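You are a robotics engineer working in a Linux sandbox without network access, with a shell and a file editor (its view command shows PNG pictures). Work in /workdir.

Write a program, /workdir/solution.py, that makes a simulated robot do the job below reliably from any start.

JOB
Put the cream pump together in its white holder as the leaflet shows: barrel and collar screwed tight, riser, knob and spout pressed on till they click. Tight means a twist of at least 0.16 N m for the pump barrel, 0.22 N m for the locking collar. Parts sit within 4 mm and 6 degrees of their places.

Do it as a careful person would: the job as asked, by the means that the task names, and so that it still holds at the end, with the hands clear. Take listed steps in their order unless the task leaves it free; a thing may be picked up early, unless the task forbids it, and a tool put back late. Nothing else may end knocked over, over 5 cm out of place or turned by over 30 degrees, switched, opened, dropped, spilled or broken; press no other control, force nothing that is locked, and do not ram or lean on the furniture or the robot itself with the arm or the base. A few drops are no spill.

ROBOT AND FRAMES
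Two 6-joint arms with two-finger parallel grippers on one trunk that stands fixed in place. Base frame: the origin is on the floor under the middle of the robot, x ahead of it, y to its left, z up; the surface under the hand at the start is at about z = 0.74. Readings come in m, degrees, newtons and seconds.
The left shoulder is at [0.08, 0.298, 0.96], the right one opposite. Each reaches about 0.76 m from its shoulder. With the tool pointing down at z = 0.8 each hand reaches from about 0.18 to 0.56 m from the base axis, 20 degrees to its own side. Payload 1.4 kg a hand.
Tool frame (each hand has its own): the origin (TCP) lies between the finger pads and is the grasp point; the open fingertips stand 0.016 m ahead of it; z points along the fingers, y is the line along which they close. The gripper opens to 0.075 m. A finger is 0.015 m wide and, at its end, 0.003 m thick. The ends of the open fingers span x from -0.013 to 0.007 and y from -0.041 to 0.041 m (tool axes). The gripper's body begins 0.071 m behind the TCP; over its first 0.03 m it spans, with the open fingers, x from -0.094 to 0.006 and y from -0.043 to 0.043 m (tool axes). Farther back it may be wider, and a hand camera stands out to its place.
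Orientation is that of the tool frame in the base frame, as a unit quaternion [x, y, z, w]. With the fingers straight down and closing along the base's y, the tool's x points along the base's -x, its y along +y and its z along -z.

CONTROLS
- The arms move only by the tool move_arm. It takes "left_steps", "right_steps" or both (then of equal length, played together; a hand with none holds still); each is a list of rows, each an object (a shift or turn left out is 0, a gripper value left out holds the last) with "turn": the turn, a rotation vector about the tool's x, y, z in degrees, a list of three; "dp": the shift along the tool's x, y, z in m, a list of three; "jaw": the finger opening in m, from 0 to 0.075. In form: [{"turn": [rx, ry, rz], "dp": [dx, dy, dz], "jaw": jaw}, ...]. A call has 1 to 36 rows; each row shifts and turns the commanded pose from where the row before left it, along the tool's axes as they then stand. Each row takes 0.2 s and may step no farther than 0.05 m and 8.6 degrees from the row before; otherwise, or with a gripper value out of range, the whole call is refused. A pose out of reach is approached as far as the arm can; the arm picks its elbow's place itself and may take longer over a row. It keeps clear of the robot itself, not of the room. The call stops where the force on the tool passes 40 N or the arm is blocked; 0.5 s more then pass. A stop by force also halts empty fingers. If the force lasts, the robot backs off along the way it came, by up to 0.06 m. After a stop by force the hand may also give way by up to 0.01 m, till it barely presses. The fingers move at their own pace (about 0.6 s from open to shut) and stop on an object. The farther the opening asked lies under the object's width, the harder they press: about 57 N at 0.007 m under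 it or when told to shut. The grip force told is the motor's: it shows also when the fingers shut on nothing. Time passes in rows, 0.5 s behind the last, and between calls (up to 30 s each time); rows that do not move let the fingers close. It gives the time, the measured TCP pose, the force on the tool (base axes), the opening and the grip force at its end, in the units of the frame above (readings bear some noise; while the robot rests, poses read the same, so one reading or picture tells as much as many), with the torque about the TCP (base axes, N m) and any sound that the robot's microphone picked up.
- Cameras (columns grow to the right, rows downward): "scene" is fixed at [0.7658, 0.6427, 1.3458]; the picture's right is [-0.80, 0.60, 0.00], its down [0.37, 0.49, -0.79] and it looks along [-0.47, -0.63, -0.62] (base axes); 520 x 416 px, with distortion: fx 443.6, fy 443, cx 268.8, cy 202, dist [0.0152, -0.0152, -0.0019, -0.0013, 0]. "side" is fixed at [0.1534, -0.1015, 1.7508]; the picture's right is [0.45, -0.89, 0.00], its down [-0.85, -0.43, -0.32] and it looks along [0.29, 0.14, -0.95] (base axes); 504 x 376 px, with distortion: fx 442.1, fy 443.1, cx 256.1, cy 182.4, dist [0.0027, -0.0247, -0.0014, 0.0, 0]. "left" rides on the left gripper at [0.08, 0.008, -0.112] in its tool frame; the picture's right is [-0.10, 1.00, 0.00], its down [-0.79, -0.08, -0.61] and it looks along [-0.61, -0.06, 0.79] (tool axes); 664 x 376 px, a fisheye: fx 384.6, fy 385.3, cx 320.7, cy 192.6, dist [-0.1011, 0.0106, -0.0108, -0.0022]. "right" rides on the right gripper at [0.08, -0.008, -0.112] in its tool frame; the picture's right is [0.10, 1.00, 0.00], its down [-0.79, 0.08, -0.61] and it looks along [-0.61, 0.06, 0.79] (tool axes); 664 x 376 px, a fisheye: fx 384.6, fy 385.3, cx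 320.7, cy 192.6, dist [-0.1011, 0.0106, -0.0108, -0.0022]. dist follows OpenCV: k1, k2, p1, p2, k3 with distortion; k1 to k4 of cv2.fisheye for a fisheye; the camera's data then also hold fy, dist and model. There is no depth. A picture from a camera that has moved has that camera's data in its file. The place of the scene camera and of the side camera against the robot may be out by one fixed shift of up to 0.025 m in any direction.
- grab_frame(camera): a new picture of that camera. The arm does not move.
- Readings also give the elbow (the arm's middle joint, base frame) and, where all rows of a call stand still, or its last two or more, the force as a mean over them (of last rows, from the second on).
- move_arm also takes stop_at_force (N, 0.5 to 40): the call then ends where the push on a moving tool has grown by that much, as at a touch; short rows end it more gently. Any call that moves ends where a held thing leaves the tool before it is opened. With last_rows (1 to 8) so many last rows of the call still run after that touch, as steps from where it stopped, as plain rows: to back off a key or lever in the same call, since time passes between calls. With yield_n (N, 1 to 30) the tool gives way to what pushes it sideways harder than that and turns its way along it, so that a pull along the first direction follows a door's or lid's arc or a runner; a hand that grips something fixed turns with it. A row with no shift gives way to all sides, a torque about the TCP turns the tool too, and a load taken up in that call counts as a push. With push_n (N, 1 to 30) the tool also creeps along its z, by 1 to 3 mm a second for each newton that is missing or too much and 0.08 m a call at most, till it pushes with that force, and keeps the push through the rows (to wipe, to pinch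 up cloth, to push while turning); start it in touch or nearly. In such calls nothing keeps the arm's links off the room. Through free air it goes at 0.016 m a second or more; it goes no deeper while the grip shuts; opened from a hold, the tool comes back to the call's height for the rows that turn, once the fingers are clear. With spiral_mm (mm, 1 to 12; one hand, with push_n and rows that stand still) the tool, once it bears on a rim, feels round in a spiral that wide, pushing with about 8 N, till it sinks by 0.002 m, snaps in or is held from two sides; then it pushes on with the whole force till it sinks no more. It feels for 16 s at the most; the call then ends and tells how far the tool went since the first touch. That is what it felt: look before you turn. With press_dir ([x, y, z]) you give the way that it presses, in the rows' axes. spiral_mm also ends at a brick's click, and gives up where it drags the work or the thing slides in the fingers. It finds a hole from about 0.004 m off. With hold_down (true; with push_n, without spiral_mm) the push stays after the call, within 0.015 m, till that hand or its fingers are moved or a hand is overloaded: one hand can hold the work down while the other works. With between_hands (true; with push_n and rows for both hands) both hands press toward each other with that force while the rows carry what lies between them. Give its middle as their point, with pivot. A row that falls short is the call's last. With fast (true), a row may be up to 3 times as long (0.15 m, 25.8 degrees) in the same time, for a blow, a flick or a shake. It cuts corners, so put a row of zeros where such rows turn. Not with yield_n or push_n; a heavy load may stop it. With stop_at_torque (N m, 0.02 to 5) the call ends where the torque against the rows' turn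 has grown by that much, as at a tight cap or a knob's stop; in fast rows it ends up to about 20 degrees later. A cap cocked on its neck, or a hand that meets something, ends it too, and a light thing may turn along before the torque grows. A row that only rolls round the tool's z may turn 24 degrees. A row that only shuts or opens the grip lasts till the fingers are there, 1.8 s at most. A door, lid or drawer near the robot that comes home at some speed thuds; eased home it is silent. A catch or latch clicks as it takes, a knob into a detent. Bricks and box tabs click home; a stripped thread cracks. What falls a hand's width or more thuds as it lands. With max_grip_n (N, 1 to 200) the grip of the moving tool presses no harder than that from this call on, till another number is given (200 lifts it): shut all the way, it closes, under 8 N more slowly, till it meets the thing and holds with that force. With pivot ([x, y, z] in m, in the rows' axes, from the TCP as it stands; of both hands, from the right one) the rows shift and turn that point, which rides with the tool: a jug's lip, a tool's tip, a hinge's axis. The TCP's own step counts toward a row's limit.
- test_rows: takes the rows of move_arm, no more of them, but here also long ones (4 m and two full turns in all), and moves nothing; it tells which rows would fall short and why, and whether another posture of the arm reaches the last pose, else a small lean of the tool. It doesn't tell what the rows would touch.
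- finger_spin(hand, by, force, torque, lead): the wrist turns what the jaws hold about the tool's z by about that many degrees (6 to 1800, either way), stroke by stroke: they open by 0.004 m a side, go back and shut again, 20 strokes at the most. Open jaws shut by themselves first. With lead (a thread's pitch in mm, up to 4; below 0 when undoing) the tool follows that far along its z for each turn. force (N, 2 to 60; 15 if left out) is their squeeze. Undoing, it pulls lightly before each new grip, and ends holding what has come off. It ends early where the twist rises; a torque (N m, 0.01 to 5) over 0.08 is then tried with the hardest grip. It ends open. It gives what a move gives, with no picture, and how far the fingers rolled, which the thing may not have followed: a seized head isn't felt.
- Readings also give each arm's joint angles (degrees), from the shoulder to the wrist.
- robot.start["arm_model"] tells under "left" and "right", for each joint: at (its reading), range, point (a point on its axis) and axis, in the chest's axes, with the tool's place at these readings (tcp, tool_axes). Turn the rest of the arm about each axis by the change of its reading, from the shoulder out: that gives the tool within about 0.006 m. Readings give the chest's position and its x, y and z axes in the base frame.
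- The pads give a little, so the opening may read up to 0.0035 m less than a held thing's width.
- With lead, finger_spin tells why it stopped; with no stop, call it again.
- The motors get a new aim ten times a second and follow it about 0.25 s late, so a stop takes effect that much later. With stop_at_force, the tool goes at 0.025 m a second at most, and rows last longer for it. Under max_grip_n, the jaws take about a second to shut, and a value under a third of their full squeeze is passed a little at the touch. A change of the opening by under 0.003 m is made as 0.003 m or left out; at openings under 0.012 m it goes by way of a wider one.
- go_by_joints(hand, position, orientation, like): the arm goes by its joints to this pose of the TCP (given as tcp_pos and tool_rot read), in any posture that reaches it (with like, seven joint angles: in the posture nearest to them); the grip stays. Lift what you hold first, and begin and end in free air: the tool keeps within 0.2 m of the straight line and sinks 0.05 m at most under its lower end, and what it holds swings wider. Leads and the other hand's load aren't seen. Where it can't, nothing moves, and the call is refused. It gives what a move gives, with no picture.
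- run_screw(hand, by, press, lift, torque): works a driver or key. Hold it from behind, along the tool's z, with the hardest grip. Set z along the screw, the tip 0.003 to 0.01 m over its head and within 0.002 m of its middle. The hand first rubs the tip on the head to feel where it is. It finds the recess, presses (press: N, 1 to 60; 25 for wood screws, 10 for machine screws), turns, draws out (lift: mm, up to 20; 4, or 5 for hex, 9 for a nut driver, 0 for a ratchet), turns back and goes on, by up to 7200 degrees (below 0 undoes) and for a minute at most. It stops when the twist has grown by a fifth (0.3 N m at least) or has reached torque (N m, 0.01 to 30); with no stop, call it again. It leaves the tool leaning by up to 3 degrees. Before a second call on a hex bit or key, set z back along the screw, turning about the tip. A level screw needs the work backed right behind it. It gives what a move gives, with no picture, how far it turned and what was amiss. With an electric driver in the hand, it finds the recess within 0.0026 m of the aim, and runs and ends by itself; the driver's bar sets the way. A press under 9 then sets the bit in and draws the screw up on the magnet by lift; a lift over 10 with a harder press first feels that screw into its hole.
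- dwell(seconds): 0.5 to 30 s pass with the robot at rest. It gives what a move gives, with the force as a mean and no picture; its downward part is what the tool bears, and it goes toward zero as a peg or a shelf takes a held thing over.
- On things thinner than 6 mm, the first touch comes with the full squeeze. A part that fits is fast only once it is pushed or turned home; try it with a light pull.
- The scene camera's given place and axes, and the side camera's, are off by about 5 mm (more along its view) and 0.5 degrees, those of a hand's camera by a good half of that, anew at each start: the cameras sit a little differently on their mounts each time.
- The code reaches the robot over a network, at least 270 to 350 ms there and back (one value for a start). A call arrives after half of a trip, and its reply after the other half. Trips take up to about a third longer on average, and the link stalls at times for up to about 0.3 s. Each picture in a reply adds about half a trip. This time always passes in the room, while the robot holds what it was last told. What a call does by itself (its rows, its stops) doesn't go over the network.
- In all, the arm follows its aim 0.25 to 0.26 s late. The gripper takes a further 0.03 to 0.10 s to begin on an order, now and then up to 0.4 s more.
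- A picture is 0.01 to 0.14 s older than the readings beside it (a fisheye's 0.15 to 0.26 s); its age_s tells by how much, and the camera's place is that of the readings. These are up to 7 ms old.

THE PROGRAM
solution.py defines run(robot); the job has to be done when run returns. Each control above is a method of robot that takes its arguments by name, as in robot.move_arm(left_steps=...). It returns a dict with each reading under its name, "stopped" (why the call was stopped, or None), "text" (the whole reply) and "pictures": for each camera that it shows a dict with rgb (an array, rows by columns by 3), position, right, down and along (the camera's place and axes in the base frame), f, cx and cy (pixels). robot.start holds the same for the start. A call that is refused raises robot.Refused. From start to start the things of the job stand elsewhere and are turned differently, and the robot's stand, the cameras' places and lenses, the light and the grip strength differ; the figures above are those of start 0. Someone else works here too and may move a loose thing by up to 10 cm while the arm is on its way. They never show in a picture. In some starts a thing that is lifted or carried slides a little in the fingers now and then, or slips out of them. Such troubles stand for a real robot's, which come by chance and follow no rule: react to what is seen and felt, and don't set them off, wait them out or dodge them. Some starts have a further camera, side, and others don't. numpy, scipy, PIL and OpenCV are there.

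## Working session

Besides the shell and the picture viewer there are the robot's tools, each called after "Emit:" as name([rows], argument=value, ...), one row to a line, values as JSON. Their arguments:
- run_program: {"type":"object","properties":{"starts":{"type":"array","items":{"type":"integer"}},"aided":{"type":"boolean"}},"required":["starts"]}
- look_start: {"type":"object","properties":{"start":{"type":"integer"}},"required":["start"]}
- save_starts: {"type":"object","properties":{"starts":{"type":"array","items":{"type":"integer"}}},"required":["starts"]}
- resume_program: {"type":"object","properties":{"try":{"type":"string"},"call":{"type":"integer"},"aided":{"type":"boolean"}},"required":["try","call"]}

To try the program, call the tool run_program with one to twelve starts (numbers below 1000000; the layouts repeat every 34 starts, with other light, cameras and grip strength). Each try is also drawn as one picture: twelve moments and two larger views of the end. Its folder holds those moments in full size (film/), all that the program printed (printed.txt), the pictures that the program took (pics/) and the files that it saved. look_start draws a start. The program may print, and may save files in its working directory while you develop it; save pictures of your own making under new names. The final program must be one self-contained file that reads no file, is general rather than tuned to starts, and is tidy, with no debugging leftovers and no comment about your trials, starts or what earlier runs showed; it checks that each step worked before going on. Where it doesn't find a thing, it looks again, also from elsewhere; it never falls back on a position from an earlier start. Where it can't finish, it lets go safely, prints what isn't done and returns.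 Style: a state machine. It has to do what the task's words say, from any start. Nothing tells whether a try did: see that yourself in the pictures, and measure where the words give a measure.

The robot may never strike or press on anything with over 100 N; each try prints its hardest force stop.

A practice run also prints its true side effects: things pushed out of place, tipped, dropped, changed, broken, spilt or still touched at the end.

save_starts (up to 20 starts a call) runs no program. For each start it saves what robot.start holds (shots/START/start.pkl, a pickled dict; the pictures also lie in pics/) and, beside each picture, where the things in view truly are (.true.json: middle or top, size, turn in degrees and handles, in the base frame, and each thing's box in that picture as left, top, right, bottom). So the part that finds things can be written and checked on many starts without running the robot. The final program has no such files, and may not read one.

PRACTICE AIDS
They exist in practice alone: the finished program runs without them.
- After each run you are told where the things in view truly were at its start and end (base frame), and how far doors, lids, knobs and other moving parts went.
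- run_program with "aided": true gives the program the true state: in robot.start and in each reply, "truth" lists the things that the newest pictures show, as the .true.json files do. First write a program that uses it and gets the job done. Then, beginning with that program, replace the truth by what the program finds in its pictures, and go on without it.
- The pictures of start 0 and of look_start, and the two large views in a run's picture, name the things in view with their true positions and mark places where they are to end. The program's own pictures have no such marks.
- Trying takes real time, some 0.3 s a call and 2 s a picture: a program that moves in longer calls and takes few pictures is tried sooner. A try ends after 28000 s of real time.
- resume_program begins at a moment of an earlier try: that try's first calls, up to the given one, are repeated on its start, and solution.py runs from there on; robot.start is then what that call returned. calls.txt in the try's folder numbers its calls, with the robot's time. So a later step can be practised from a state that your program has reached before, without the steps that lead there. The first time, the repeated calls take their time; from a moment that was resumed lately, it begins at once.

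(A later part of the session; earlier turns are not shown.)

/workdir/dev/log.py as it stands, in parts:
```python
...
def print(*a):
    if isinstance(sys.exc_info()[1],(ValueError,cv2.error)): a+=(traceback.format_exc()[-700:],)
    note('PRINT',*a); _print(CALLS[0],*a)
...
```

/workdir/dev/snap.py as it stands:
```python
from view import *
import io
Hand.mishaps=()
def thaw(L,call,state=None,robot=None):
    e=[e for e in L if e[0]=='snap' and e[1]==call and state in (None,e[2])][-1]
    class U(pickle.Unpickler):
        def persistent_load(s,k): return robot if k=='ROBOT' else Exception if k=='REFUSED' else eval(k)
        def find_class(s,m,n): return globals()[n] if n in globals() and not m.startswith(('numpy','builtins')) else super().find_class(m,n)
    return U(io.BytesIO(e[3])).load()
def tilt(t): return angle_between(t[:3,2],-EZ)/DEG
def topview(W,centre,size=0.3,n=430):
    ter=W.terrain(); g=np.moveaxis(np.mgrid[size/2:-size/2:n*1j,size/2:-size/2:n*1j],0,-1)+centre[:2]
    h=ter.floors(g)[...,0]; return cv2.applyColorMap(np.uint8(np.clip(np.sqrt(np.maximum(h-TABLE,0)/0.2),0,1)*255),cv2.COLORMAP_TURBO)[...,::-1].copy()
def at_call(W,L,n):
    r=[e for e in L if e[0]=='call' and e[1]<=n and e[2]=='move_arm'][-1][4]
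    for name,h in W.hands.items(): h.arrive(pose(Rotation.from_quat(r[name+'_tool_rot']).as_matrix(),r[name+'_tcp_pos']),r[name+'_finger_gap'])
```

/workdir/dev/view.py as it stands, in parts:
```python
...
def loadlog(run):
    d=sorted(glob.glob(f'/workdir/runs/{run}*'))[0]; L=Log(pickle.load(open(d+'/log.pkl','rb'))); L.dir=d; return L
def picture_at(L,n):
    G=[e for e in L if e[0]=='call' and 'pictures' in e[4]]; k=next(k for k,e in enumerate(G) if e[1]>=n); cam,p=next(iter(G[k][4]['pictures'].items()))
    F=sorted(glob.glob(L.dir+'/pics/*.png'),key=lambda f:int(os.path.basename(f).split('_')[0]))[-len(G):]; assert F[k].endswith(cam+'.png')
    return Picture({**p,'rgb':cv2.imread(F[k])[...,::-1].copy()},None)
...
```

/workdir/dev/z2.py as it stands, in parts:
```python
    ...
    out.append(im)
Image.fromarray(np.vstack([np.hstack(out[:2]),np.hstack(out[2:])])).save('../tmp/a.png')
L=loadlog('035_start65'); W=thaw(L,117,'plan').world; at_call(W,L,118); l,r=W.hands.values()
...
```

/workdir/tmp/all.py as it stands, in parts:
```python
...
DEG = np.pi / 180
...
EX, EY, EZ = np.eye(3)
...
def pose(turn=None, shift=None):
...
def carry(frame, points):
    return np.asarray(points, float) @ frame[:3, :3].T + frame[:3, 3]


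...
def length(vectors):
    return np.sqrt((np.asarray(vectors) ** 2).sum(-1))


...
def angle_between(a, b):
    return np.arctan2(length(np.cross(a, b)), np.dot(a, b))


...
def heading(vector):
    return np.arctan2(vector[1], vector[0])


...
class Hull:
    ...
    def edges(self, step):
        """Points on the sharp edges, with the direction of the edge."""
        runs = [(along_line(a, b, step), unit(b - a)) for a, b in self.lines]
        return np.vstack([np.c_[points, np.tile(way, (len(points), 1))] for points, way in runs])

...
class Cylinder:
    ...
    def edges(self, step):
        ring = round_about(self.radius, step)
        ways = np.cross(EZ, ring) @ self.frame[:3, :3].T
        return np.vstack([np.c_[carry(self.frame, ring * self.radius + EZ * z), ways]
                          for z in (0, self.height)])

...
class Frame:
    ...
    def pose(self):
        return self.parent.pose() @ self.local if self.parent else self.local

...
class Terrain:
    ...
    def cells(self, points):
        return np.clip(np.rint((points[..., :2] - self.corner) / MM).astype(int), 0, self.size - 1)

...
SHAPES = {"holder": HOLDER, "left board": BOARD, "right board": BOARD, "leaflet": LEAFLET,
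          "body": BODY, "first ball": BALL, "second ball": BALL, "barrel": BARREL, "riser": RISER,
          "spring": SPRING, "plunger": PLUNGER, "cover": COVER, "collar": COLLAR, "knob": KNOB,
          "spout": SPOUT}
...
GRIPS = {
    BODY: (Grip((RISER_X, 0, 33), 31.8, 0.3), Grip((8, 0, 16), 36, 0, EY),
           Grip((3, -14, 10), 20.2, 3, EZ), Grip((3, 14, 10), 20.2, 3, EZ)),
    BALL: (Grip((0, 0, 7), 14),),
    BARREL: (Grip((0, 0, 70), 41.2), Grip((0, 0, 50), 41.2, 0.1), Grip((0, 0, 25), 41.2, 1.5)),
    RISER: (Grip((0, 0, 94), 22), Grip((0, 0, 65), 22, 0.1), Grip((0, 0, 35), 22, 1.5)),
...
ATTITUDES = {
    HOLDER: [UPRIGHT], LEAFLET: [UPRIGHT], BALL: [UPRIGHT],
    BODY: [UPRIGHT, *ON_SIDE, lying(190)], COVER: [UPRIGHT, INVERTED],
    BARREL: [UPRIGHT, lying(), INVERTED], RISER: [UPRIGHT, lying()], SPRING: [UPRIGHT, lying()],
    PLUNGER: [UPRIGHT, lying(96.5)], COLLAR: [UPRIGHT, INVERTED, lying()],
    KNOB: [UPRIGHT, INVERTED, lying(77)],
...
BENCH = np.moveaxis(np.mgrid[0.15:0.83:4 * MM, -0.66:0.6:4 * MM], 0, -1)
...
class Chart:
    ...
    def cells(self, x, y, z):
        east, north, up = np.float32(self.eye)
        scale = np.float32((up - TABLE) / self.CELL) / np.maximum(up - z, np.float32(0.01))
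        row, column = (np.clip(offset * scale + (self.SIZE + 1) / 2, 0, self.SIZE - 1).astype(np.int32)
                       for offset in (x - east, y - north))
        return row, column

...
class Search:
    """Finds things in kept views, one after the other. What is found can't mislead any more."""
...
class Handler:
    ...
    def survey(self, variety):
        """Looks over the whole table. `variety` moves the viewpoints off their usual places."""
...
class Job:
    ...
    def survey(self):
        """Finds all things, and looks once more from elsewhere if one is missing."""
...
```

```bash
cd /workdir && cat src/60_search.py
```

```text
# ---------------------------------------------------------------------------------------------
# Finding things whose places aren't known, in several views from above.
# ---------------------------------------------------------------------------------------------

UPRIGHT, INVERTED = np.eye(4), turned(EY, np.pi)
ON_SIDE = [turned(EX, 90 * DEG), turned(EX, -90 * DEG)]


def lying(angle=90):
    return turned(EY, angle * DEG)


# How each shape can rest, first as it stands in the pump.
ATTITUDES = {
    HOLDER: [UPRIGHT], LEAFLET: [UPRIGHT], BALL: [UPRIGHT],
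    BODY: [UPRIGHT, *ON_SIDE, lying(190)], COVER: [UPRIGHT, INVERTED],
    BARREL: [UPRIGHT, lying(), INVERTED], RISER: [UPRIGHT, lying()], SPRING: [UPRIGHT, lying()],
    PLUNGER: [UPRIGHT, lying(96.5)], COLLAR: [UPRIGHT, INVERTED, lying()],
    KNOB: [UPRIGHT, INVERTED, lying(77)],
    SPOUT: [UPRIGHT, lying() @ turned(EZ, 7 * DEG), lying(-90) @ turned(EZ, -7 * DEG), INVERTED],
}
COVERING = LEAFLET, CHEST, SCREWS, *GRIPS       # nothing is sought on these
BENCH = np.moveaxis(np.mgrid[0.15:0.83:4 * MM, -0.66:0.6:4 * MM], 0, -1)


def ground_seen(view, spots):
    """Where points of the table fall in a view, and whether the robot leaves them in sight."""
    points = carry(inverse(view.camera.pose()), np.dstack([spots, np.full(spots.shape[:2], TABLE)]))
    pixels = view.picture.project(points)
    visible = view.picture.shows(pixels) & (length(points) < 0.55)
    visible[visible] = ~hidden_by(view.robot, np.zeros(3), points[visible])
    return pixels, visible


def find_boards(views):
    """The rough poses of the two blue boards, the left one first."""
    votes = np.zeros(BENCH.shape[:2], np.float32)
    for view in views:
        pixels, visible = ground_seen(view, BENCH)
        red, _, blue = np.moveaxis(sample(view.picture.rgb, pixels).astype(float), -1, 0)
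        votes += visible * np.where(blue > 1.4 * red + 10, 1, -0.5)
    votes, boards = np.clip(votes, -0.5, 1), []
    around = np.moveaxis(np.mgrid[-40:41, -40:41, 0:1], 0, -1)[:, :, 0] * 4 * MM
    turns = [turned(EZ, yaw * DEG) for yaw in range(-180, 0, 3)]
    stencils = [np.float32(PLATE.distance(around @ turn[:3, :3] - 4 * MM * EZ) < 0) for turn in turns]
    for _ in range(2):
        scores = np.array([cv2.filter2D(votes, -1, stencil / stencil.sum()) for stencil in stencils])
        turn, *spot = np.unravel_index(scores.argmax(), scores.shape)
        if scores.max() > 0.3:
            boards.append(shifted(*BENCH[tuple(spot)], TABLE + 8 * MM) @ turns[turn])
            votes[length(BENCH - BENCH[tuple(spot)]) < 0.14] = -0.5
    return sorted(boards, key=lambda board: -board[1, 3])


class Chart:
    """A view laid flat on the table. For each of several directions it tells where an edge runs
    that no known thing accounts for (above 0), and where none does (below 0)."""
    CELL, SIZE, DIRECTIONS, GRADES = 2 * MM, 440, 8, 120

    def __init__(self, view):
        self.view, self.eye = view, view.camera.pose()[:3, 3]
        ticks = (np.arange(self.SIZE // 2) * 2 + 0.5 - self.SIZE / 2) * self.CELL
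        pixels, visible = ground_seen(view, self.eye[:2] + np.dstack(np.meshgrid(ticks, ticks, indexing="ij")))
        self.seen = cv2.resize(cv2.erode(np.float32(visible), None, borderValue=0), None, fx=2, fy=2)
        self.open = self.seen.copy()
        smooth = cv2.GaussianBlur(view.picture.rgb.astype(np.float32), (0, 0), 0.8)
        flat = sample(smooth, cv2.resize(np.float32(pixels), None, fx=4, fy=4))
        down, right = (cv2.Scharr(flat, -1, dx, 1 - dx, scale=1 / 32) for dx in (0, 1))
        dd, dr, rr = (cv2.blur(cv2.transform(a * b, np.full((1, 3), 1 / 3)), (3, 3))
                      for a, b in ((down, down), (down, right), (right, right)))
        faint, layers = 0.8 + 2 * view.picture.slopes[2], []
        for angle in np.arange(self.DIRECTIONS) * np.pi / self.DIRECTIONS:
            cos, sin = float(np.cos(angle)), float(np.sin(angle))
            along = abs(dd * cos ** 2 + dr * (2 * cos * sin) + rr * sin ** 2)
            strength = np.maximum(np.sqrt(abs(dd + rr - along)) - 1.2 * np.sqrt(along), 0) ** 2
            merit = cv2.dilate(strength / (strength + 2 * faint ** 2), np.ones((5, 5)))
            merit = cv2.resize(merit, None, fx=0.5, fy=0.5, interpolation=cv2.INTER_AREA)
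            usual = cv2.blur(merit * self.open, (19, 19)) / (cv2.blur(self.open, (19, 19)) + 0.01)
            layers.append(np.int8(np.rint((merit - np.maximum(usual, 0.3)) * self.open * self.GRADES)))
        self.layers = np.array(layers)
        dd, dr, rr = (cv2.blur(product, (3, 3)) for product in (dd, dr, rr))
        crossed = np.maximum(0.45 * (dd + rr) - 0.55 * np.hypot(dd - rr, 2 * dr), 0)
        glitter = crossed / (crossed + 2 * faint ** 2) * (flat[..., 2] < 1.4 * flat[..., 0] + 10)
        self.glitter = cv2.resize(glitter, None, fx=0.5, fy=0.5, interpolation=cv2.INTER_AREA) * self.open

    def cells(self, x, y, z):
        east, north, up = np.float32(self.eye)
        scale = np.float32((up - TABLE) / self.CELL) / np.maximum(up - z, np.float32(0.01))
        row, column = (np.clip(offset * scale + (self.SIZE + 1) / 2, 0, self.SIZE - 1).astype(np.int32)
                       for offset in (x - east, y - north))
        return row, column

    def account_for(self, shape, place):
        """Takes a known thing's edges out, and all that it hides unless things may lie on it."""
        kept = np.ones(self.open.shape, np.float32)
        for solid in shape.solids if shape in COVERING else ():
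            cells = np.stack(self.cells(*carry(place, solid.skin(3 * shape.step)).T)[::-1], 1)
            cv2.fillConvexPoly(kept, cv2.convexHull(cells), 0)
        self.glitter *= cv2.erode(kept, None)
        points = carry(place, shape.outline(carry(inverse(place), self.eye)).points)
        for row, column in zip(*self.cells(*points.T)):
            cv2.circle(kept, (int(column), int(row)), 1 + round(shape.step / 2 / self.CELL), 0, -1)
        self.layers *= kept > 0
        self.open *= kept

    def edges(self):
        return np.maximum(self.layers.max(0), 0) / np.float32(self.GRADES)

    def sparkle(self):
        """A ball mirrors the room, so it has edges in all directions, and there are none round it."""
        distance = np.hypot(*np.mgrid[-10:11, -10:11]) * self.CELL
        within, near, around = (np.float32(zone / zone.sum()) for zone in
                                (distance < 5.5 * MM, distance < 14 * MM, abs(distance - 15 * MM) < 4.5 * MM))
        return cv2.filter2D(self.glitter, -1, within - near) - 0.6 * cv2.filter2D(self.edges(), -1, around)

    def evidence(self, shape, attitude, yaws, centres):
        """For each of these centres near one another, and each yaw, the sum along the outline."""
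        sight = self.eye - centres.mean(0)
        ring = sketches(shape, attitude, min(round(angle_between(sight, EZ) / (12 * DEG)), 4))
        rows = ring[np.rint((heading(sight) - yaws) / (2 * np.pi) * len(ring)).astype(int) % len(ring)]
        turns = Rotation.from_rotvec(yaws[:, None] * EZ).as_matrix().transpose(0, 2, 1)
        points, ways = rows[..., :3] @ turns, rows[..., 3:6] @ turns
        rays = sight - points
        flat = ways[..., :2] - rays[..., :2] * ways[..., 2:] / rays[..., 2:]
        layer = np.rint(np.arctan2(flat[..., 1], flat[..., 0]) / np.pi * self.DIRECTIONS).astype(np.int32)
        row, column = self.cells(*(np.float32(centres[:, axis, None, None]) + np.float32(points[..., axis])
                                   for axis in range(3)))
        found = self.layers.take((layer % self.DIRECTIONS * self.SIZE + row) * self.SIZE + column)
        weights = rows[..., 6] * np.minimum(length(flat), 1) / self.GRADES
        return np.einsum("cyp,yp->cy", np.float32(found), np.float32(weights))


def resting(shape, attitude):
    """The pose of a shape that rests on z = 0 with its centre over the origin."""
    place = ATTITUDES[shape][attitude] @ shifted(*-shape.centre)
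    return shifted(z=-carry(place, shape.skin)[:, 2].min()) @ place


@lru_cache(maxsize=None)
def sketches(shape, attitude, lean):
    """Some points of the outline with their directions and weights, as seen from all round."""
    place, ring = ATTITUDES[shape][attitude] @ shifted(*-shape.centre), []
    for azimuth in range(0, 360, 20 if lean else 360):
        eye = carry(turned(EZ, azimuth * DEG) @ turned(EY, lean * 12 * DEG), 0.35 * EZ)
        outline = shape.outline(carry(inverse(place), eye))
        ways = outline.ways @ place[:3, :3].T
        weights = np.cumsum(np.where(outline.outer, 1, 0.5) * length(np.cross(ways, unit(eye))))
        count = int(np.clip(shape.radius / (1.5 * MM), 16, 80))
        chosen = np.searchsorted(weights, (np.arange(count) + 0.5) / count * weights[-1])
        ring.append(np.c_[carry(place, outline.points[chosen]), ways[chosen],
                          np.full(count, weights[-1] / count * shape.step / (8 * MM))])
    return np.array(ring)


WITHIN, AROUND = (np.vstack([radius * round_about(radius, step)[:, :2] for radius in radii])
                  for radii, step in (((2, 3.5, 4.6), 1.8), ((9, 12), 3.3)))      # a ball, in millimetres


def patch_of(picture, centre, reach):
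    """The picture round a point of the camera's frame, in cells of a millimetre, and their axes."""
    axes, ticks = swing(EZ, unit(centre))[:3, :2], np.arange(-reach, reach + 1) * MM
    return sample(picture.rgb, picture.project(centre + np.dstack(np.meshgrid(ticks, ticks)) @ axes.T)), axes


def ball_likeness(picture, centres):
    """Above 0 at those of these nearby points that look like a ball: mottled by what it mirrors,
    unlike all round it, and not blue."""
    patch, axes = patch_of(picture, centres.mean(0), 32)
    grey, brush = np.float32(patch).mean(-1), cv2.getStructuringElement(cv2.MORPH_ELLIPSE, (5, 5))
    mottle = cv2.morphologyEx(grey, cv2.MORPH_CLOSE, brush) - cv2.morphologyEx(grey, cv2.MORPH_OPEN, brush)
    middles = ((centres - centres.mean(0)) @ axes / MM + 32)[:, None]
    zones = middles + WITHIN, middles + AROUND
    within, around = (np.float32(sample(patch, zone)) for zone in zones)
    faint = (0.08 * around.mean((1, 2))[:, None] + 2) ** 2
    unlike = np.partition(((within[:, :, None] - around[:, None]) ** 2).mean(-1), 3)[..., 3]
    inner, outer = (1 - 2 * faint / (sample(mottle, zone) ** 2 + 2 * faint) for zone in zones)
    blue = within[..., 2] > 1.4 * within[..., 0] + 10
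    return (20 * unlike / (unlike + faint) + 26 * inner - 9 * blue).mean(1) - 18 * outer.mean(1) - 18


def spot_ball(world, views, ball, place, reach):
    """The merit and the pose of the likeliest ball within so many millimetres of a pose."""
    ticks = np.arange(-reach, reach + 1, 1.5) * MM
    spots = carry(place, BALL.centre) + np.array(list(itertools.product(ticks, ticks, [1.5 * MM])))
    scores = []
    for view in views:
        centres = carry(inverse(view.camera.pose()), spots)
        middle = centres.mean(0)
        if (view.picture.shows(view.picture.project(middle), 10) and length(middle) < 0.5
                and not hidden_by(world.screens(view, [ball]), np.zeros(3), middle - 8 * MM * unit(middle))):
            scores.append(ball_likeness(view.picture, centres))
    merits = np.sum(scores, 0) / (len(scores) + 1) if scores else np.full(len(spots), -20.0)
    for other in world.known():
        if other.shape is BALL and other is not ball:
            merits[length(spots - other.centre()) < 12 * MM] = -20
    weights = np.exp(merits / 2) * (length(spots - spots[merits.argmax()]) < 7 * MM)
    return merits.max(), shifted(*weights @ spots / weights.sum() - BALL.centre - 1.5 * MM * EZ)


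def same_place(shape, one, other):
    near = length(carry(one, shape.centre) - carry(other, shape.centre)) < 0.01
    axes = [] if shape is BALL else [2] if shape in SYMMETRIC else [0, 2]
    return near and all(one[:3, axis] @ other[:3, axis] > 0.8 for axis in axes)


class Search:
    """Finds things in kept views, one after the other. What is found can't mislead any more."""

    def __init__(self, world, views):
        self.world, self.views = world, views
        self.charts = [Chart(view) for view in views]
        self.floor, self.free = np.full(BENCH.shape[:2], TABLE), np.ones(BENCH.shape[:2], bool)
        for piece in world.pieces():
            self.account_for(*piece)

    def account_for(self, shape, place):
        for chart in self.charts:
            chart.account_for(shape, place)
        tops = Terrain([(shape, place)], widest=1).floors(BENCH)[..., 0]
        if shape in COVERING:
            self.free &= tops < TABLE + MM
        elif shape in (BOARD, HOLDER):
            self.floor = np.maximum(self.floor, tops)
        if shape is HOLDER:
            self.free &= (abs(BENCH[..., 1] - place[1, 3]) < WORKPLACE) & (BENCH[..., 0] > place[0, 3] - TABLE_EDGE)

    def busy(self, reach):
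        """The free spots that have unexplained edges near them in a good part of their views."""
        edges, seen_from, size = 0, 0, (1 + 2 * int(reach / Chart.CELL),) * 2
        for chart in self.charts:
            cells = chart.cells(BENCH[..., 0], BENCH[..., 1], self.floor + 5 * MM)
            near = cv2.blur(chart.edges(), size)[cells]
            edges, seen_from = edges + np.minimum(near / 0.1, 1), seen_from + cv2.blur(chart.open, size)[cells]
        return self.free & (edges > 0.45 * seen_from + 0.2)

    def candidates(self, shape, attitude, busy):
        """The likeliest poses of a shape that rests in this attitude, with their scores."""
        place = resting(shape, attitude)
        reach = length(carry(place, shape.skin)[:, :2]).max()
        steps = 1 if shape in SYMMETRIC and abs(place[2, 2]) > 0.99 else int(np.clip(reach / (1.4 * MM), 12, 120))
        yaws = np.arange(steps) * 2 * np.pi / steps
        if shape in (HOLDER, LEAFLET):      # both face the robot
            yaws = yaws[abs(yaws - 1.5 * np.pi) < 30 * DEG]
            busy = busy & (BENCH[..., 0] > 0.2 + reach)
        floor = cv2.blur(np.minimum(self.floor, TABLE + 8 * MM), (1 + 2 * int(reach / (8 * MM)),) * 2)
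        spots = np.dstack([BENCH, floor])[busy]
        centres, scores = spots + carry(place, shape.centre), np.zeros((len(spots), len(yaws)), np.float32)
        tiles = np.argwhere(busy) // 20 @ (1000, 1)
        for tile in (tiles == number for number in np.unique(tiles)):
            for chart in self.charts:
                if shape is LEAFLET or chart.open[chart.cells(*centres[tile].T)].any():
                    scores[tile] += chart.evidence(shape, attitude, yaws, centres[tile])
        found = []
        while len(found) < 6 and scores.max(initial=0) > 0:
            spot, yaw = np.unravel_index(scores.argmax(), scores.shape)
            found.append((scores.max(), shifted(*spots[spot]) @ turned(EZ, yaws[yaw]) @ place))
            near = length(spots - spots[spot]) < max(0.012, 0.4 * reach)
            scores[np.ix_(near, np.cos(yaws - yaws[yaw]) > 0)] = 0
        return found

    def outline_places(self, shape):
        busy = self.busy(np.clip(0.6 * shape.radius, 0.008, 0.04))
        found = [entry for attitude in range(len(ATTITUDES[shape])) for entry in self.candidates(shape, attitude, busy)]
        found.sort(key=lambda entry: -entry[0])
        return [place for score, place in found[:8] if score > 0.45 * found[0][0]]

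    def sparkling_places(self):
        scores, seen_from, places = 0, 1, []
        for chart in self.charts:
            cells = chart.cells(BENCH[..., 0], BENCH[..., 1], self.floor + 8 * MM)
            visible = cv2.erode(chart.seen, np.ones((5, 5)))
            scores, seen_from = scores + (chart.sparkle() * visible)[cells], seen_from + visible[cells]
        scores = scores / seen_from * self.free
        for _ in range(16):
            spot = np.unravel_index(scores.argmax(), scores.shape)
            places.append(shifted(*BENCH[spot], self.floor[spot]))
            scores[length(BENCH - BENCH[spot]) < 0.012] = 0
        return places

    def sights(self, thing, place):
        """Supposes that the thing has about this pose, and gives the views to test that in."""
        thing.reset(None, place)
        edge = thing.shape in GRIPS and np.ptp(self.floor[length(BENCH - thing.centre()[:2]) < thing.shape.radius]) > 0
        tilt = 5 if edge else 0.05 if thing.shape is HOLDER else 0.5
        thing.doubt((tilt, tilt, 3), (2, 2, 2 if edge else 0.7))
        return [(view, thing) for view in self.views if view.shows(thing)]

    def test(self, thing, place):
        """How much better than by chance the views agree with about this pose, and the pose."""
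        if thing.shape is BALL:
            return spot_ball(self.world, self.views, thing, place, 6)
        sights = self.sights(thing, place)
        fits = self.world.fit(sights, 0) if sights else []
        return merit_of(fits), place

    def best_place(self, thing, hints):
        """The likeliest pose of a thing, after its merit. Poses that proved wrong twice are left out."""
        places = self.sparkling_places() if thing.shape is BALL else self.outline_places(thing.shape)
        drift = np.mean([chart.view.camera.pose()[:2, 3] - chart.eye[:2] for chart in self.charts], 0)
        tests = [self.test(thing, place) for place in [*hints, *(shifted(*drift) @ place for place in places)]]
        return max((test for test in tests if sum(same_place(thing.shape, test[1], old) for old in thing.missed_at) < 2),
                   key=lambda test: test[0], default=(0, None))

    def accept(self, thing, place):
        sights, thing.known = self.sights(thing, place), True
        if thing.shape is LEAFLET:          # too rough a model to correct the cameras by
            fit, (view, _) = max(zip(self.world.fit(sights, 0), sights), key=lambda entry: entry[0].support)
            thing.reset(None, view.camera.pose() @ fit.relative)
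        elif thing.shape is not BALL:
            self.world.match(sights, 0)
        self.account_for(thing.shape, thing.pose())
        if thing.name in FITTINGS:
            self.account_for(FITTINGS[thing.name], thing.pose())

    def confirm(self, thing):
        """Takes the thing for known if it is still where it was."""
        merit, place = self.test(thing, thing.pose())
        if merit > 1.5:
            self.accept(thing, place)

    def find(self, things, hints=()):
        """Finds things that may be taken for each other, the clearest first."""
        things = [thing for thing in things if not thing.known]
        while things:
            (merit, place), thing = max(((self.best_place(thing, hints), thing) for thing in things),
                                        key=lambda entry: entry[0][0])
            things.remove(thing)
            if merit > 0:
                self.accept(thing, place)


SEARCH_ORDER = (["leaflet"], ["holder"], ["riser"], ["spout"], ["body"], ["cover"], ["collar"], ["knob"],
                ["barrel"], ["spring", "plunger"], ["first ball"], ["second ball"])
RESTS = {"riser": shifted(0, 0.05, 0), "spout": shifted(0.075, 0.075, 0.016)}      # on the right board


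def place_views(world, views):
    """Finds the boards, and corrects the cameras' poses by them and by what else stands fixed."""
    places = find_boards(views)
    for name, place in zip(("left board", "right board"), places if len(places) == 2 else ()):
        board = world.things[name]
        if not (board.known and same_place(BOARD, board.pose(), place)):
            board.reset(None, place)
            board.doubt((0.02, 0.02, 5), (15, 15, 0.05))
            board.known = True
    anchors = [thing for thing in world.known() if thing.shape in (BOARD, HOLDER)]

    def amount(view):
        return sum(len(seen_outline(view.picture, thing.shape, seen(view.camera, thing), view.robot)) for thing in anchors)

    for view in sorted(views, key=amount, reverse=True):
        sights = [(view, thing) for thing in anchors if view.shows(thing)]
        if sights:
            world.match(sights, view.wobble())


def take_stock(world, views):
    """Finds all that is loose or unknown in these kept views."""
    loose = [thing for thing in world.loose() if thing.known]
    for thing in loose:
        thing.known = False
    place_views(world, views)
    search, board = Search(world, views), world.things["right board"]
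    for thing in loose:
        search.confirm(thing)
    for names in SEARCH_ORDER:
        hints = [board.pose() @ RESTS[name] for name in names if name in RESTS and board.known]
        search.find([world.things[name] for name in names], hints)
```

```bash
cd /workdir && ls runs/054_start10 | head -20; ls runs/054_start10/film | tail -4; ls runs/054_start10/pics | tail -18 | head -6; cat dev/rp2.py; cat dev/view.py | head -40
```

```text
calls.txt
fault.txt
film
film.png
log.pkl
notes.txt
pics
printed.txt
solution.py
08_525s.png
09_647s.png
10_899s.png
11_1033s.png
494_left.json
494_left.png
498_right.json
498_right.png
500_right.json
500_right.png
"rp2.py RUN CALL STATE N : replay logged replies for N calls from a snapshot with the present code"
from snap import *
run,call,state,N=sys.argv[1],int(sys.argv[2]),sys.argv[3],int(sys.argv[4]); L=loadlog(run)
C={e[1]:e for e in L if e[0]=='call'}
class Robot:
    Refused=KeyError; n=call
    def nxt(s,kind):
        s.n+=1
        if s.n>call+N or C[s.n][2]!=kind: print('stop at',s.n,kind); raise SystemExit
        return C[s.n][4]
    def move_arm(s,**k): return {**s.nxt('move_arm'),'text':''}
    def grab_frame(s,camera):
        r=s.nxt('grab_frame'); return {'pictures':{camera:{**r['pictures'][camera],'rgb':picture_at(L,s.n).rgb}}}
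R=Robot(); job=thaw(L,call,state,R); job.troubles=(Setback,)
_l=World.learn; _r=World.reconsider
def learn(w,v,*t):
    f=_l(w,v,*t); print(R.n,'look',[(a.name,round(b.share,2),(to_twist(a.local)/spread(1,1)).round(1)) for a,b in zip(t,f)][-1:]); return f
def rec(w,v,t):
    b=t.local; _r(w,v,t); d=to_twist(inverse(b)@t.local)/spread(1,1)
    if length(d)>0.1: print(R.n,'RECONSIDERED',d.round(1))
World.learn=learn; World.reconsider=rec
s=getattr(job,state)
while s: print('==',s.__name__); s=s()
"view.py RUN call[,call..] [thing|-] [size]: overlays of logged fits (red=before, green/magenta=after)"
from lib import *
class Log(list): pass
def loadlog(run):
    d=sorted(glob.glob(f'/workdir/runs/{run}*'))[0]; L=Log(pickle.load(open(d+'/log.pkl','rb'))); L.dir=d; return L
def picture_at(L,n):
    G=[e for e in L if e[0]=='call' and 'pictures' in e[4]]; k=next(k for k,e in enumerate(G) if e[1]>=n); cam,p=next(iter(G[k][4]['pictures'].items()))
    F=sorted(glob.glob(L.dir+'/pics/*.png'),key=lambda f:int(os.path.basename(f).split('_')[0]))[-len(G):]; assert F[k].endswith(cam+'.png')
    return Picture({**p,'rgb':cv2.imread(F[k])[...,::-1].copy()},None)
def draw(L,n,focus=None,size=None,px=480,plain=False):
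    n=next(e[1] for e in L if e[0]=='call' and e[1]>=n and 'pictures' in e[4]); p=picture_at(L,n); F=[e for e in L if e[0]=='fit' and e[1]==n]
    lab=f'{n} '+' '.join(f'{e[3][:6]}:{e[6]:.2f}' for e in F)
    if not F: return p.rgb,lab
    hand=inverse(F[0][8])@F[0][10]; scr=[(PALM,hand)]+[(FINGERS[s],hand@shifted(y=s*F[0][9]/2)) for s in (-1,1)]
    e=next((e for e in F if e[3]==focus),F[-1]); sh=SHAPES[e[3]]
    if focus=='-':
        im=cv2.resize(p.rgb,None,fx=1.4,fy=1.4,interpolation=cv2.INTER_CUBIC)
        for e in F:
            o=seen_outline(p,SHAPES[e[3]],e[5],scr)
            for u in (p.project(carry(e[5],o.points))+.5)*1.4-.5: cv2.circle(im,tuple((u*16).astype(int)),12,(0,255,0) if e[6]>0.4 else (255,0,0),-1,cv2.LINE_AA,4)
        return im,lab
    return zoom(p,carry(e[5],sh.centre),size or sh.radius*2.3,px,[] if plain else [(SHAPES[f[3]],f[5]) for f in F],scr+[(SHAPES[f[3]],f[5]) for f in F],F[0][8][2,:3],0.7),lab
if __name__=='__main__':
    L=loadlog(sys.argv[1]); focus=sys.argv[3] if len(sys.argv)>3 else None; size=float(sys.argv[4]) if len(sys.argv)>4 else None
    R=[draw(L,int(n.rstrip('p')),focus,size,plain=n.endswith('p')) for n in sys.argv[2].split(',')]
    grid([r[0] for r in R],2 if focus=='-' else 4,'/workdir/tmp/a.png',1,[r[1] for r in R])
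```

View /workdir/runs/054_start10/film/11_1033s.png

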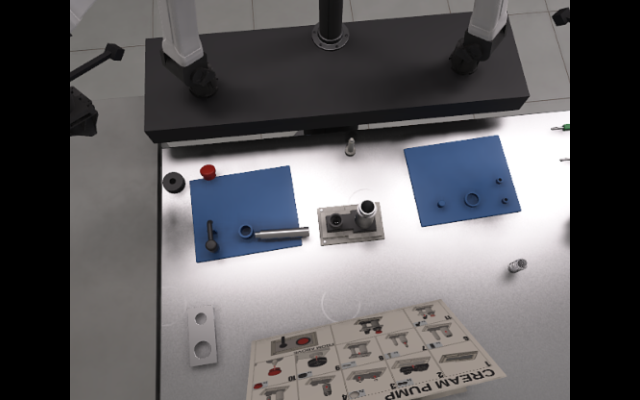

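```bash
cd /workdir/dev && cat > rs.py <<'E'
"rs.py RUN CALL part [x y]: replay a survey from its snapshot, print the tests for a part"
from snap import *
run,call,part=sys.argv[1],int(sys.argv[2]),sys.argv[3]; L=loadlog(run)
C={e[1]:e for e in L if e[0]=='call'}
class Robot:
    Refused=KeyError; n=call
    def nxt(s,kind):
        s.n+=1
        if C[s.n][2]!=kind: print('stop at',s.n,kind); raise SystemExit
        return C[s.n][4]
    def move_arm(s,**k): return {**s.nxt('move_arm'),'text':''}
    def grab_frame(s,camera):
        r=s.nxt('grab_frame'); return {'pictures':{camera:{**r['pictures'][camera],'rgb':picture_at(L,s.n).rgb}}}
R=Robot(); job=thaw(L,call,'survey',R); job.troubles=(Setback,)
_t=Search.test; _c=Search.candidates; _o=Search.outline_places
def desc(sh,p): return '%s t%.0f y%.0f'%((carry(p,sh.centre)*1e3).round(),angle_between(p[:3,2],EZ)/DEG,heading(p[:3,2] if abs(p[2,2])<.9 else p[:3,0])/DEG)
def test(s,t,p):
    r=_t(s,t,p)
    if t.name==part: print('  test',desc(t.shape,r[1]),'%.2f'%r[0])
    return r
def cand(s,sh,a,busy):
    r=_c(s,sh,a,busy)
    if sh is SHAPES[part]:
        global S,BUSY; S,BUSY=s,busy
        for sc,p in r: print('  cand',a,'%.1f'%sc,desc(sh,p))
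        ims=np.hstack([np.uint8(busy*200+s.free*55)[::-1,::-1]]); cv2.imwrite('../tmp/b.png',cv2.resize(ims,None,fx=3,fy=3,interpolation=0))
    return r
Search.test=test; Search.candidates=cand
job.survey()
for t in job.things.values():
    if t.shape in GRIPS: print(t.name,t.known and desc(t.shape,t.pose()))
E
python rs.py 054_start10 355 riser 2>&1 | tail -50
```

```text
  cand 0 0.8 [538. 356. 801.] t0 y0
  cand 1 30.6 [178. 324. 751.] t90 y-92
  cand 1 30.6 [178. 324. 751.] t90 y92
  cand 1 25.0 [178. 280. 751.] t90 y92
  cand 1 24.7 [178. 352. 751.] t90 y92
  cand 1 23.8 [178. 352. 751.] t90 y-92
  cand 1 23.0 [178. 296. 751.] t90 y-92
  test [ 388. -237.  809.] t0 y-87 -2.26
  test [178. 324. 751.] t90 y-92 0.44
  test [178. 324. 751.] t90 y92 0.33
  test [178. 280. 751.] t90 y92 0.26
  test [178. 352. 751.] t90 y92 -0.11
  test [178. 352. 751.] t90 y-92 -0.37
  test [178. 296. 751.] t90 y-92 0.37
body [391.   3. 769.] t0 y-91
first ball [392.  32. 769.] t0 y-91
second ball [391. -32. 763.] t0 y-91
barrel [392.  32. 819.] t0 y-91
riser [176. 325. 752.] t94 y-91
spring [535. 356. 767.] t0 y-0
plunger [210.  24. 779.] t0 y89
cover [ 605. -344.  748.] t1 y-178
collar [ 248. -403.  750.] t0 y-0
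knob [ 234. -319.  754.] t16 y0
spout [ 394. -312.  779.] t1 y-86
```

```bash
cd /workdir && cat src/40_world.py src/25_fit.py src/00_head.py
```

```text
SHAPES = {"holder": HOLDER, "left board": BOARD, "right board": BOARD, "leaflet": LEAFLET,
          "body": BODY, "first ball": BALL, "second ball": BALL, "barrel": BARREL, "riser": RISER,
          "spring": SPRING, "plunger": PLUNGER, "cover": COVER, "collar": COLLAR, "knob": KNOB,
          "spout": SPOUT}
FITTINGS = {"left board": LEFT_RESTS, "right board": RIGHT_RESTS, "holder": SCREWS}
GOOD_FIT = 0.42     # the share of an outline that lies on edges
WORKPLACE = 0.51    # how far the parts may lie to either side of the holder
TABLE_EDGE = 0.24   # how far the table goes on from the holder toward the robot


class View:
    """A picture with its camera's frame and the pieces of the robot that may be in it."""

    def __init__(self, world, hand, picture):
        self.hand, self.camera, self.picture = hand, hand.camera, picture
        back = inverse(hand.camera.pose())
        self.robot = [(shape, back @ place) for shape, place in hand.pieces()[1:4] + world.other(hand).pieces()]

    def keep(self):
        """Gives the view a frame of its own, so that it stays of use when the hand moves on."""
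        self.camera = Frame(self.hand.belief, self.camera, np.eye(4), np.zeros(6))
        self.camera.attach(None)
        return self

    def wobble(self):
        if self.camera is self.hand.camera:
            return self.hand.wobble()
        return self.camera.unseen_move(spread(0.2, 1), self.camera.pose())

    def shows(self, thing):
        points = carry(seen(self.camera, thing), thing.shape.skin[::7])
        return (self.picture.shows(self.picture.project(points)) & (length(points) < 0.45)).mean() > 0.1


class World:
    def __init__(self, start):
        self.belief = Belief()
        self.hands = {name: Hand(self.belief, name, start) for name in ("left", "right")}
        self.things = {name: Thing(self.belief, name, shape) for name, shape in SHAPES.items()}

    def known(self):
        return [thing for thing in self.things.values() if thing.known]

    def loose(self):
        """The parts that aren't built in yet."""
        return [thing for thing in self.things.values() if thing.shape in GRIPS and thing.parent is None]

    def pieces(self, but=()):
        """The shapes of the robot's chest and of the known things, with their poses."""
        things = [thing for thing in self.known() if thing not in but]
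        return [(CHEST, np.eye(4)), *((thing.shape, thing.pose()) for thing in things),
                *((FITTINGS[thing.name], thing.pose()) for thing in things if thing.name in FITTINGS)]

    def other(self, hand):
        return self.hands["right" if hand.name == "left" else "left"]

    def middle(self):
        """The y of the middle of this job's place. Others work to both sides of it."""
        return self.things["holder"].pose()[1, 3]

    def ring_offset(self, thing):
        """For a ball in the ring, where it lies from the ring's middle. Otherwise None."""
        offset = thing.centre() - carry(self.things["left board"].pose(), np.r_[RING, 7] * MM)
        return offset * (1, 1, 0) if thing.shape is BALL and length(offset) < 0.013 else None

    def terrain(self, but=(), hand=None):
        """What is in the way: the things, the surroundings and perhaps one hand with its arm."""
        neighbours = [(NEIGHBOUR, shifted(y=self.middle() + side * (WORKPLACE + 0.21))) for side in (-1, 1)]
        return Terrain([(NECK, np.eye(4)), *neighbours, *self.pieces(but), *(hand.pieces() if hand else ())])

    def screens(self, view, but=()):
        """All that may hide something in a view, in its camera's frame."""
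        back, pieces = inverse(view.camera.pose()), self.pieces(but)
        if any(thing.shape is BODY and thing.held() for thing in but):
            pieces.append((POCKET, self.things["holder"].pose()))
        return [(shape, back @ place) for shape, place in pieces] + view.robot

    def fit(self, sights, wobble):
        """Fits things to views all together. Each sight is a view and a thing."""
        guesses = [(view.picture, thing.shape, seen(view.camera, thing), self.screens(view, [thing]))
                   for view, thing in sights]
        rows = np.vstack([self.belief.between(view.camera, thing)[1] for view, thing in sights])
        slack = block_diag(*(slack_of(*guess[1:3]) for guess in guesses))
        return fit_outlines(guesses, rows @ (self.belief.covariance + 6 * wobble) @ rows.T + slack)

    def match(self, sights, wobble):
        """Fits things to views, and learns from those that fit."""
        fits = self.fit(sights, wobble)
        good = [((view.camera, thing), fit, slack_of(thing.shape, fit.relative))
                for (view, thing), fit in zip(sights, fits) if fit.share > GOOD_FIT]
        if good:
            pairs, good_fits, slacks = zip(*good)
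            self.belief.observe(pairs, good_fits, block_diag(*slacks), wobble)
        return fits

    def learn(self, view, *things):
        """Places the camera by the things at rest, and then fits each of these."""
        resting = [thing for thing in self.known() if not thing.held() and thing not in things
                   and thing.shape is not LEAFLET and view.shows(thing)]
        anchors = [thing for thing in resting + list(things) if not thing.held() and thing.shape is not BALL]
        fits = dict(zip(anchors, self.match([(view, thing) for thing in anchors], view.wobble()))) if anchors else {}
        for thing in things:
            if thing not in fits or fits[thing].share < GOOD_FIT:
                wobble = thing.wobble() + (thing.parent.wobble() if thing.held() and thing.parent is not view.hand else 0)
                fits[thing], = self.match([(view, thing)], wobble)
        return [fits[thing] for thing in things]

    def reconsider(self, view, thing):
        """Puts a thing at a pose that may be taken for the believed one, if it fits clearly better."""
        def merit(move):
            thing.move_axes(move)
            fits = self.fit([(view, thing)], 0)
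            thing.move_axes(inverse(move))
            return merit_of(fits)

        moves = [np.eye(4), *thing.lookalikes()]
        merits = [merit(move) for move in moves]
        if max(merits) > max(merits[0] + 0.6, 1):
            thing.move_axes(moves[np.argmax(merits)])

    def match_fingers(self, hand, picture):
        """Learns from the fingers in the picture how the camera sits on the hand."""
        jaws = Shape("dark", finger(-1, picture.gap / MM) + finger(1, picture.gap / MM))
        relative, rows = self.belief.between(hand.camera, hand)
        slack = np.diag(spread(0.1, 0.15) ** 2)
        prior = 2 * rows @ self.belief.covariance @ rows.T + slack
        fit, = fit_outlines([(picture, jaws, relative, [(PALM, relative)])], prior)
        if fit.share > 0.4:
            self.belief.observe([(hand.camera, hand)], [fit], slack, 0)
        return fit


@dataclass
class Fit:
    relative: np.ndarray        # the shape's pose in the camera's frame
    information: np.ndarray
    support: float              # how much of the outline lies on edges
    expected: float             # how much of it is in view

    @property
    def share(self):
        return self.support / (self.expected + 0.5)

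    @property
    def absent(self):
        """Whether the shape ought to show well, and doesn't."""
        return self.expected > 25 and self.share < 0.28


def merit_of(fits):
    """How much better than by chance these outlines lie on edges."""
    support, expected = sum(fit.support for fit in fits), sum(fit.expected for fit in fits)
    return (support - 0.3 * expected) / np.sqrt(expected + 10)


# Against these backdrops a shape's edges would be taken for the backdrop's own.
BACKDROPS = {SPRING: BARREL, BODY: POCKET}


def seen_outline(picture, shape, relative, screens):
    """The outline less what is out of the picture, or behind or against the screens (shape, pose)."""
    outline = shape.outline(inverse(relative)[:3, 3])
    points = carry(relative, outline.points + 0.3 * MM * outline.normals)
    keep = picture.shows(picture.project(points))
    for screen, place in screens:
        centre = carry(place, screen.centre)
        near = keep & (length(np.cross(unit(points), centre)) < screen.radius)
        if near.any():
            far = 2 if screen is BACKDROPS.get(shape) else 1
            hidden = screen.thickness(inverse(place)[:3, 3], points[near] @ place[:3, :3], 0, far)
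            keep[near] = (hidden < 0.02 * MM) | (screen is POCKET) & ~outline.outer[near]
    return outline[keep]


def trace_of(picture, shape, relative, screens):
    return Trace(picture, shape, seen_outline(picture, shape, relative, screens), relative)


def fit_outlines(guesses, prior):
    """The poses at which some shapes lie best on the edges in pictures. Each guess is a picture, a
    shape, its pose and its screens, and `prior` is the joint covariance of the poses' twists."""
    stiffness, root = np.linalg.inv(prior), np.linalg.cholesky(prior)
    parts = [slice(6 * index, 6 * index + 6) for index in range(len(guesses))]
    draws = np.random.default_rng(0).normal(size=(150, len(prior)))
    draws[0], twist = 0, np.zeros(len(prior))
    for stage in range(3):
        traces = [trace_of(picture, shape, relative @ from_twist(twist[part]), screens)
                  for (picture, shape, relative, screens), part in zip(guesses, parts)]
        doubt = np.concatenate([length(trace.jacobian @ root[part]) for trace, part in zip(traces, parts)])
        reach = np.clip(2.5 * np.percentile(doubt, 80) / 4 ** stage, 3, 45) if len(doubt) else 3
        for trace in traces:
            trace.search(reach)
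        steps = draws[:int(reach * 5) - 14] @ root.T / 4 ** stage
        for blur in np.geomspace(max(1.2, reach / 7), 0.7, 6 if len(steps) > 1 else 3):
            information, pull = np.zeros((len(steps), *prior.shape)), np.zeros(steps.shape)
            for trace, part in zip(traces, parts):
                information[:, part, part], pull[:, part] = trace.pull(steps[:, part], blur)
            steps = np.linalg.solve(information + stiffness, (pull - stiffness @ twist)[..., None])[..., 0]
        support = np.array([trace.support(steps[:, part]) for trace, part in zip(traces, parts)])
        best = np.argmax(support.sum(0) - 0.5 * (((twist + steps) @ stiffness) * (twist + steps)).sum(1))
        for part in parts:
            twist[part] = to_twist(from_twist(twist[part]) @ from_twist(steps[best, part]))
        if reach == 3:
            break
    return [Fit(guess[2] @ from_twist(twist[part]), information[best, part, part], found, trace.weights.sum())
            for guess, part, found, trace in zip(guesses, parts, support[:, best], traces)]


def slack_of(shape, relative):
    """What the fit of a shape may be wrong by as a whole, as its model isn't exact."""
    toward = inverse(relative)[:3, 3] - shape.centre
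    slack = np.diag(spread(0.25, 0.15) ** 2)
    slack[3:, 3:] += np.outer(toward, toward) * (0.25 * MM / shape.radius) ** 2
    return slack * (16 if shape.tone == "coil" else 1)


"""Assembles the cream pump in its holder.

The hand cameras find the parts by matching the edges of their known shapes. One Kalman filter
holds the poses of all things together with the errors of the arms and of the camera mounts. A
state machine takes the parts in the leaflet's order, and checks each one before it goes on.
"""
import itertools
from dataclasses import dataclass, replace
from functools import lru_cache

import cv2
import numpy as np
from scipy.linalg import block_diag
from scipy.spatial import ConvexHull
from scipy.spatial.transform import Rotation

MM = 0.001
DEG = np.pi / 180
TABLE = 0.74
EX, EY, EZ = np.eye(3)


# ---------------------------------------------------------------------------------------------
# Poses are 4 x 4 matrices. A twist is a small turn (3) and a shift (3) in a pose's own axes.
# ---------------------------------------------------------------------------------------------

def pose(turn=None, shift=None):
    result = np.eye(4)
    if turn is not None:
        result[:3, :3] = turn
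    if shift is not None:
        result[:3, 3] = shift
    return result


def shifted(x=0.0, y=0.0, z=0.0):
    return pose(shift=(x, y, z))


def turned(axis, angle):
    return pose(cv2.Rodrigues(np.asarray(axis, float) * angle)[0])


def inverse(frame):
    return pose(frame[:3, :3].T, -frame[:3, :3].T @ frame[:3, 3])


def carry(frame, points):
    return np.asarray(points, float) @ frame[:3, :3].T + frame[:3, 3]


def carry_all(frames, points):
    return points @ frames[:, :3, :3].transpose(0, 2, 1) + frames[:, None, :3, 3]


def from_twist(twist):
    return pose(cv2.Rodrigues(np.array(twist[:3], float))[0], twist[3:])


def to_twist(frame):
    return np.r_[Rotation.from_matrix(frame[:3, :3]).as_rotvec(), frame[:3, 3]]


def adjoint(frame):
    """Takes a twist in the axes of `frame` to the axes that `frame` is given in."""
    result = np.zeros((6, 6))
    result[:3, :3] = result[3:, 3:] = frame[:3, :3]
    result[3:, :3] = np.cross(frame[:3, 3], frame[:3, :3].T).T
    return result


def length(vectors):
    return np.sqrt((np.asarray(vectors) ** 2).sum(-1))


def unit(vectors):
    return vectors / (length(vectors)[..., None] + 1e-12)


def angle_between(a, b):
    return np.arctan2(length(np.cross(a, b)), np.dot(a, b))


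def swing(a, b):
    """The shortest turn that takes direction a to direction b."""
    return turned(unit(np.cross(a, b)), angle_between(a, b))


def heading(vector):
    return np.arctan2(vector[1], vector[0])


def wrapped(angle):
    return (angle + np.pi) % (2 * np.pi) - np.pi


def blend(start, end, share):
    return start @ from_twist(to_twist(inverse(start) @ end) * share)


def about(point, turn):
    """A turn about a point of the base frame."""
    return shifted(*point) @ turn @ shifted(*-np.asarray(point))
```

```bash
cd /workdir/dev && cat >> rs.py <<'E'
if len(sys.argv)>4:
    x,y=float(sys.argv[4]),float(sys.argv[5]); near=length(BENCH-(x,y))<0.03; print('busy share',BUSY[near].mean(),'free',S.free[near].mean())
    t=job.things[part]; t.known=False
    for a in range(len(ATTITUDES[t.shape])):
        for sc,p in _c(S,t.shape,a,near)[:3]: print(a,'%.1f'%sc,desc(t.shape,p),'%.2f'%_t(S,t,p)[0])
    im=np.max([c.edges()[c.cells(BENCH[...,0],BENCH[...,1],S.floor+0.01)] for c in S.charts],0)
    cv2.imwrite('../tmp/a.png',cv2.resize(np.vstack([np.uint8(im*300)[::-1,::-1],np.uint8(BUSY*200+S.free*55)[::-1,::-1]]),None,fx=3,fy=3,interpolation=0))
E
python rs.py 054_start10 355 riser 0.398 -0.156 2>&1 | tail -7
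```

```text
collar [ 248. -403.  750.] t0 y-0
knob [ 234. -319.  754.] t16 y0
spout [ 394. -312.  779.] t1 y-86
busy share 1.0 free 1.0
1 14.1 [ 402. -152.  759.] t90 y92 1.57
1 13.3 [ 402. -156.  759.] t90 y-92 2.38
1 8.4 [ 406. -184.  759.] t90 y-109 -0.36
```

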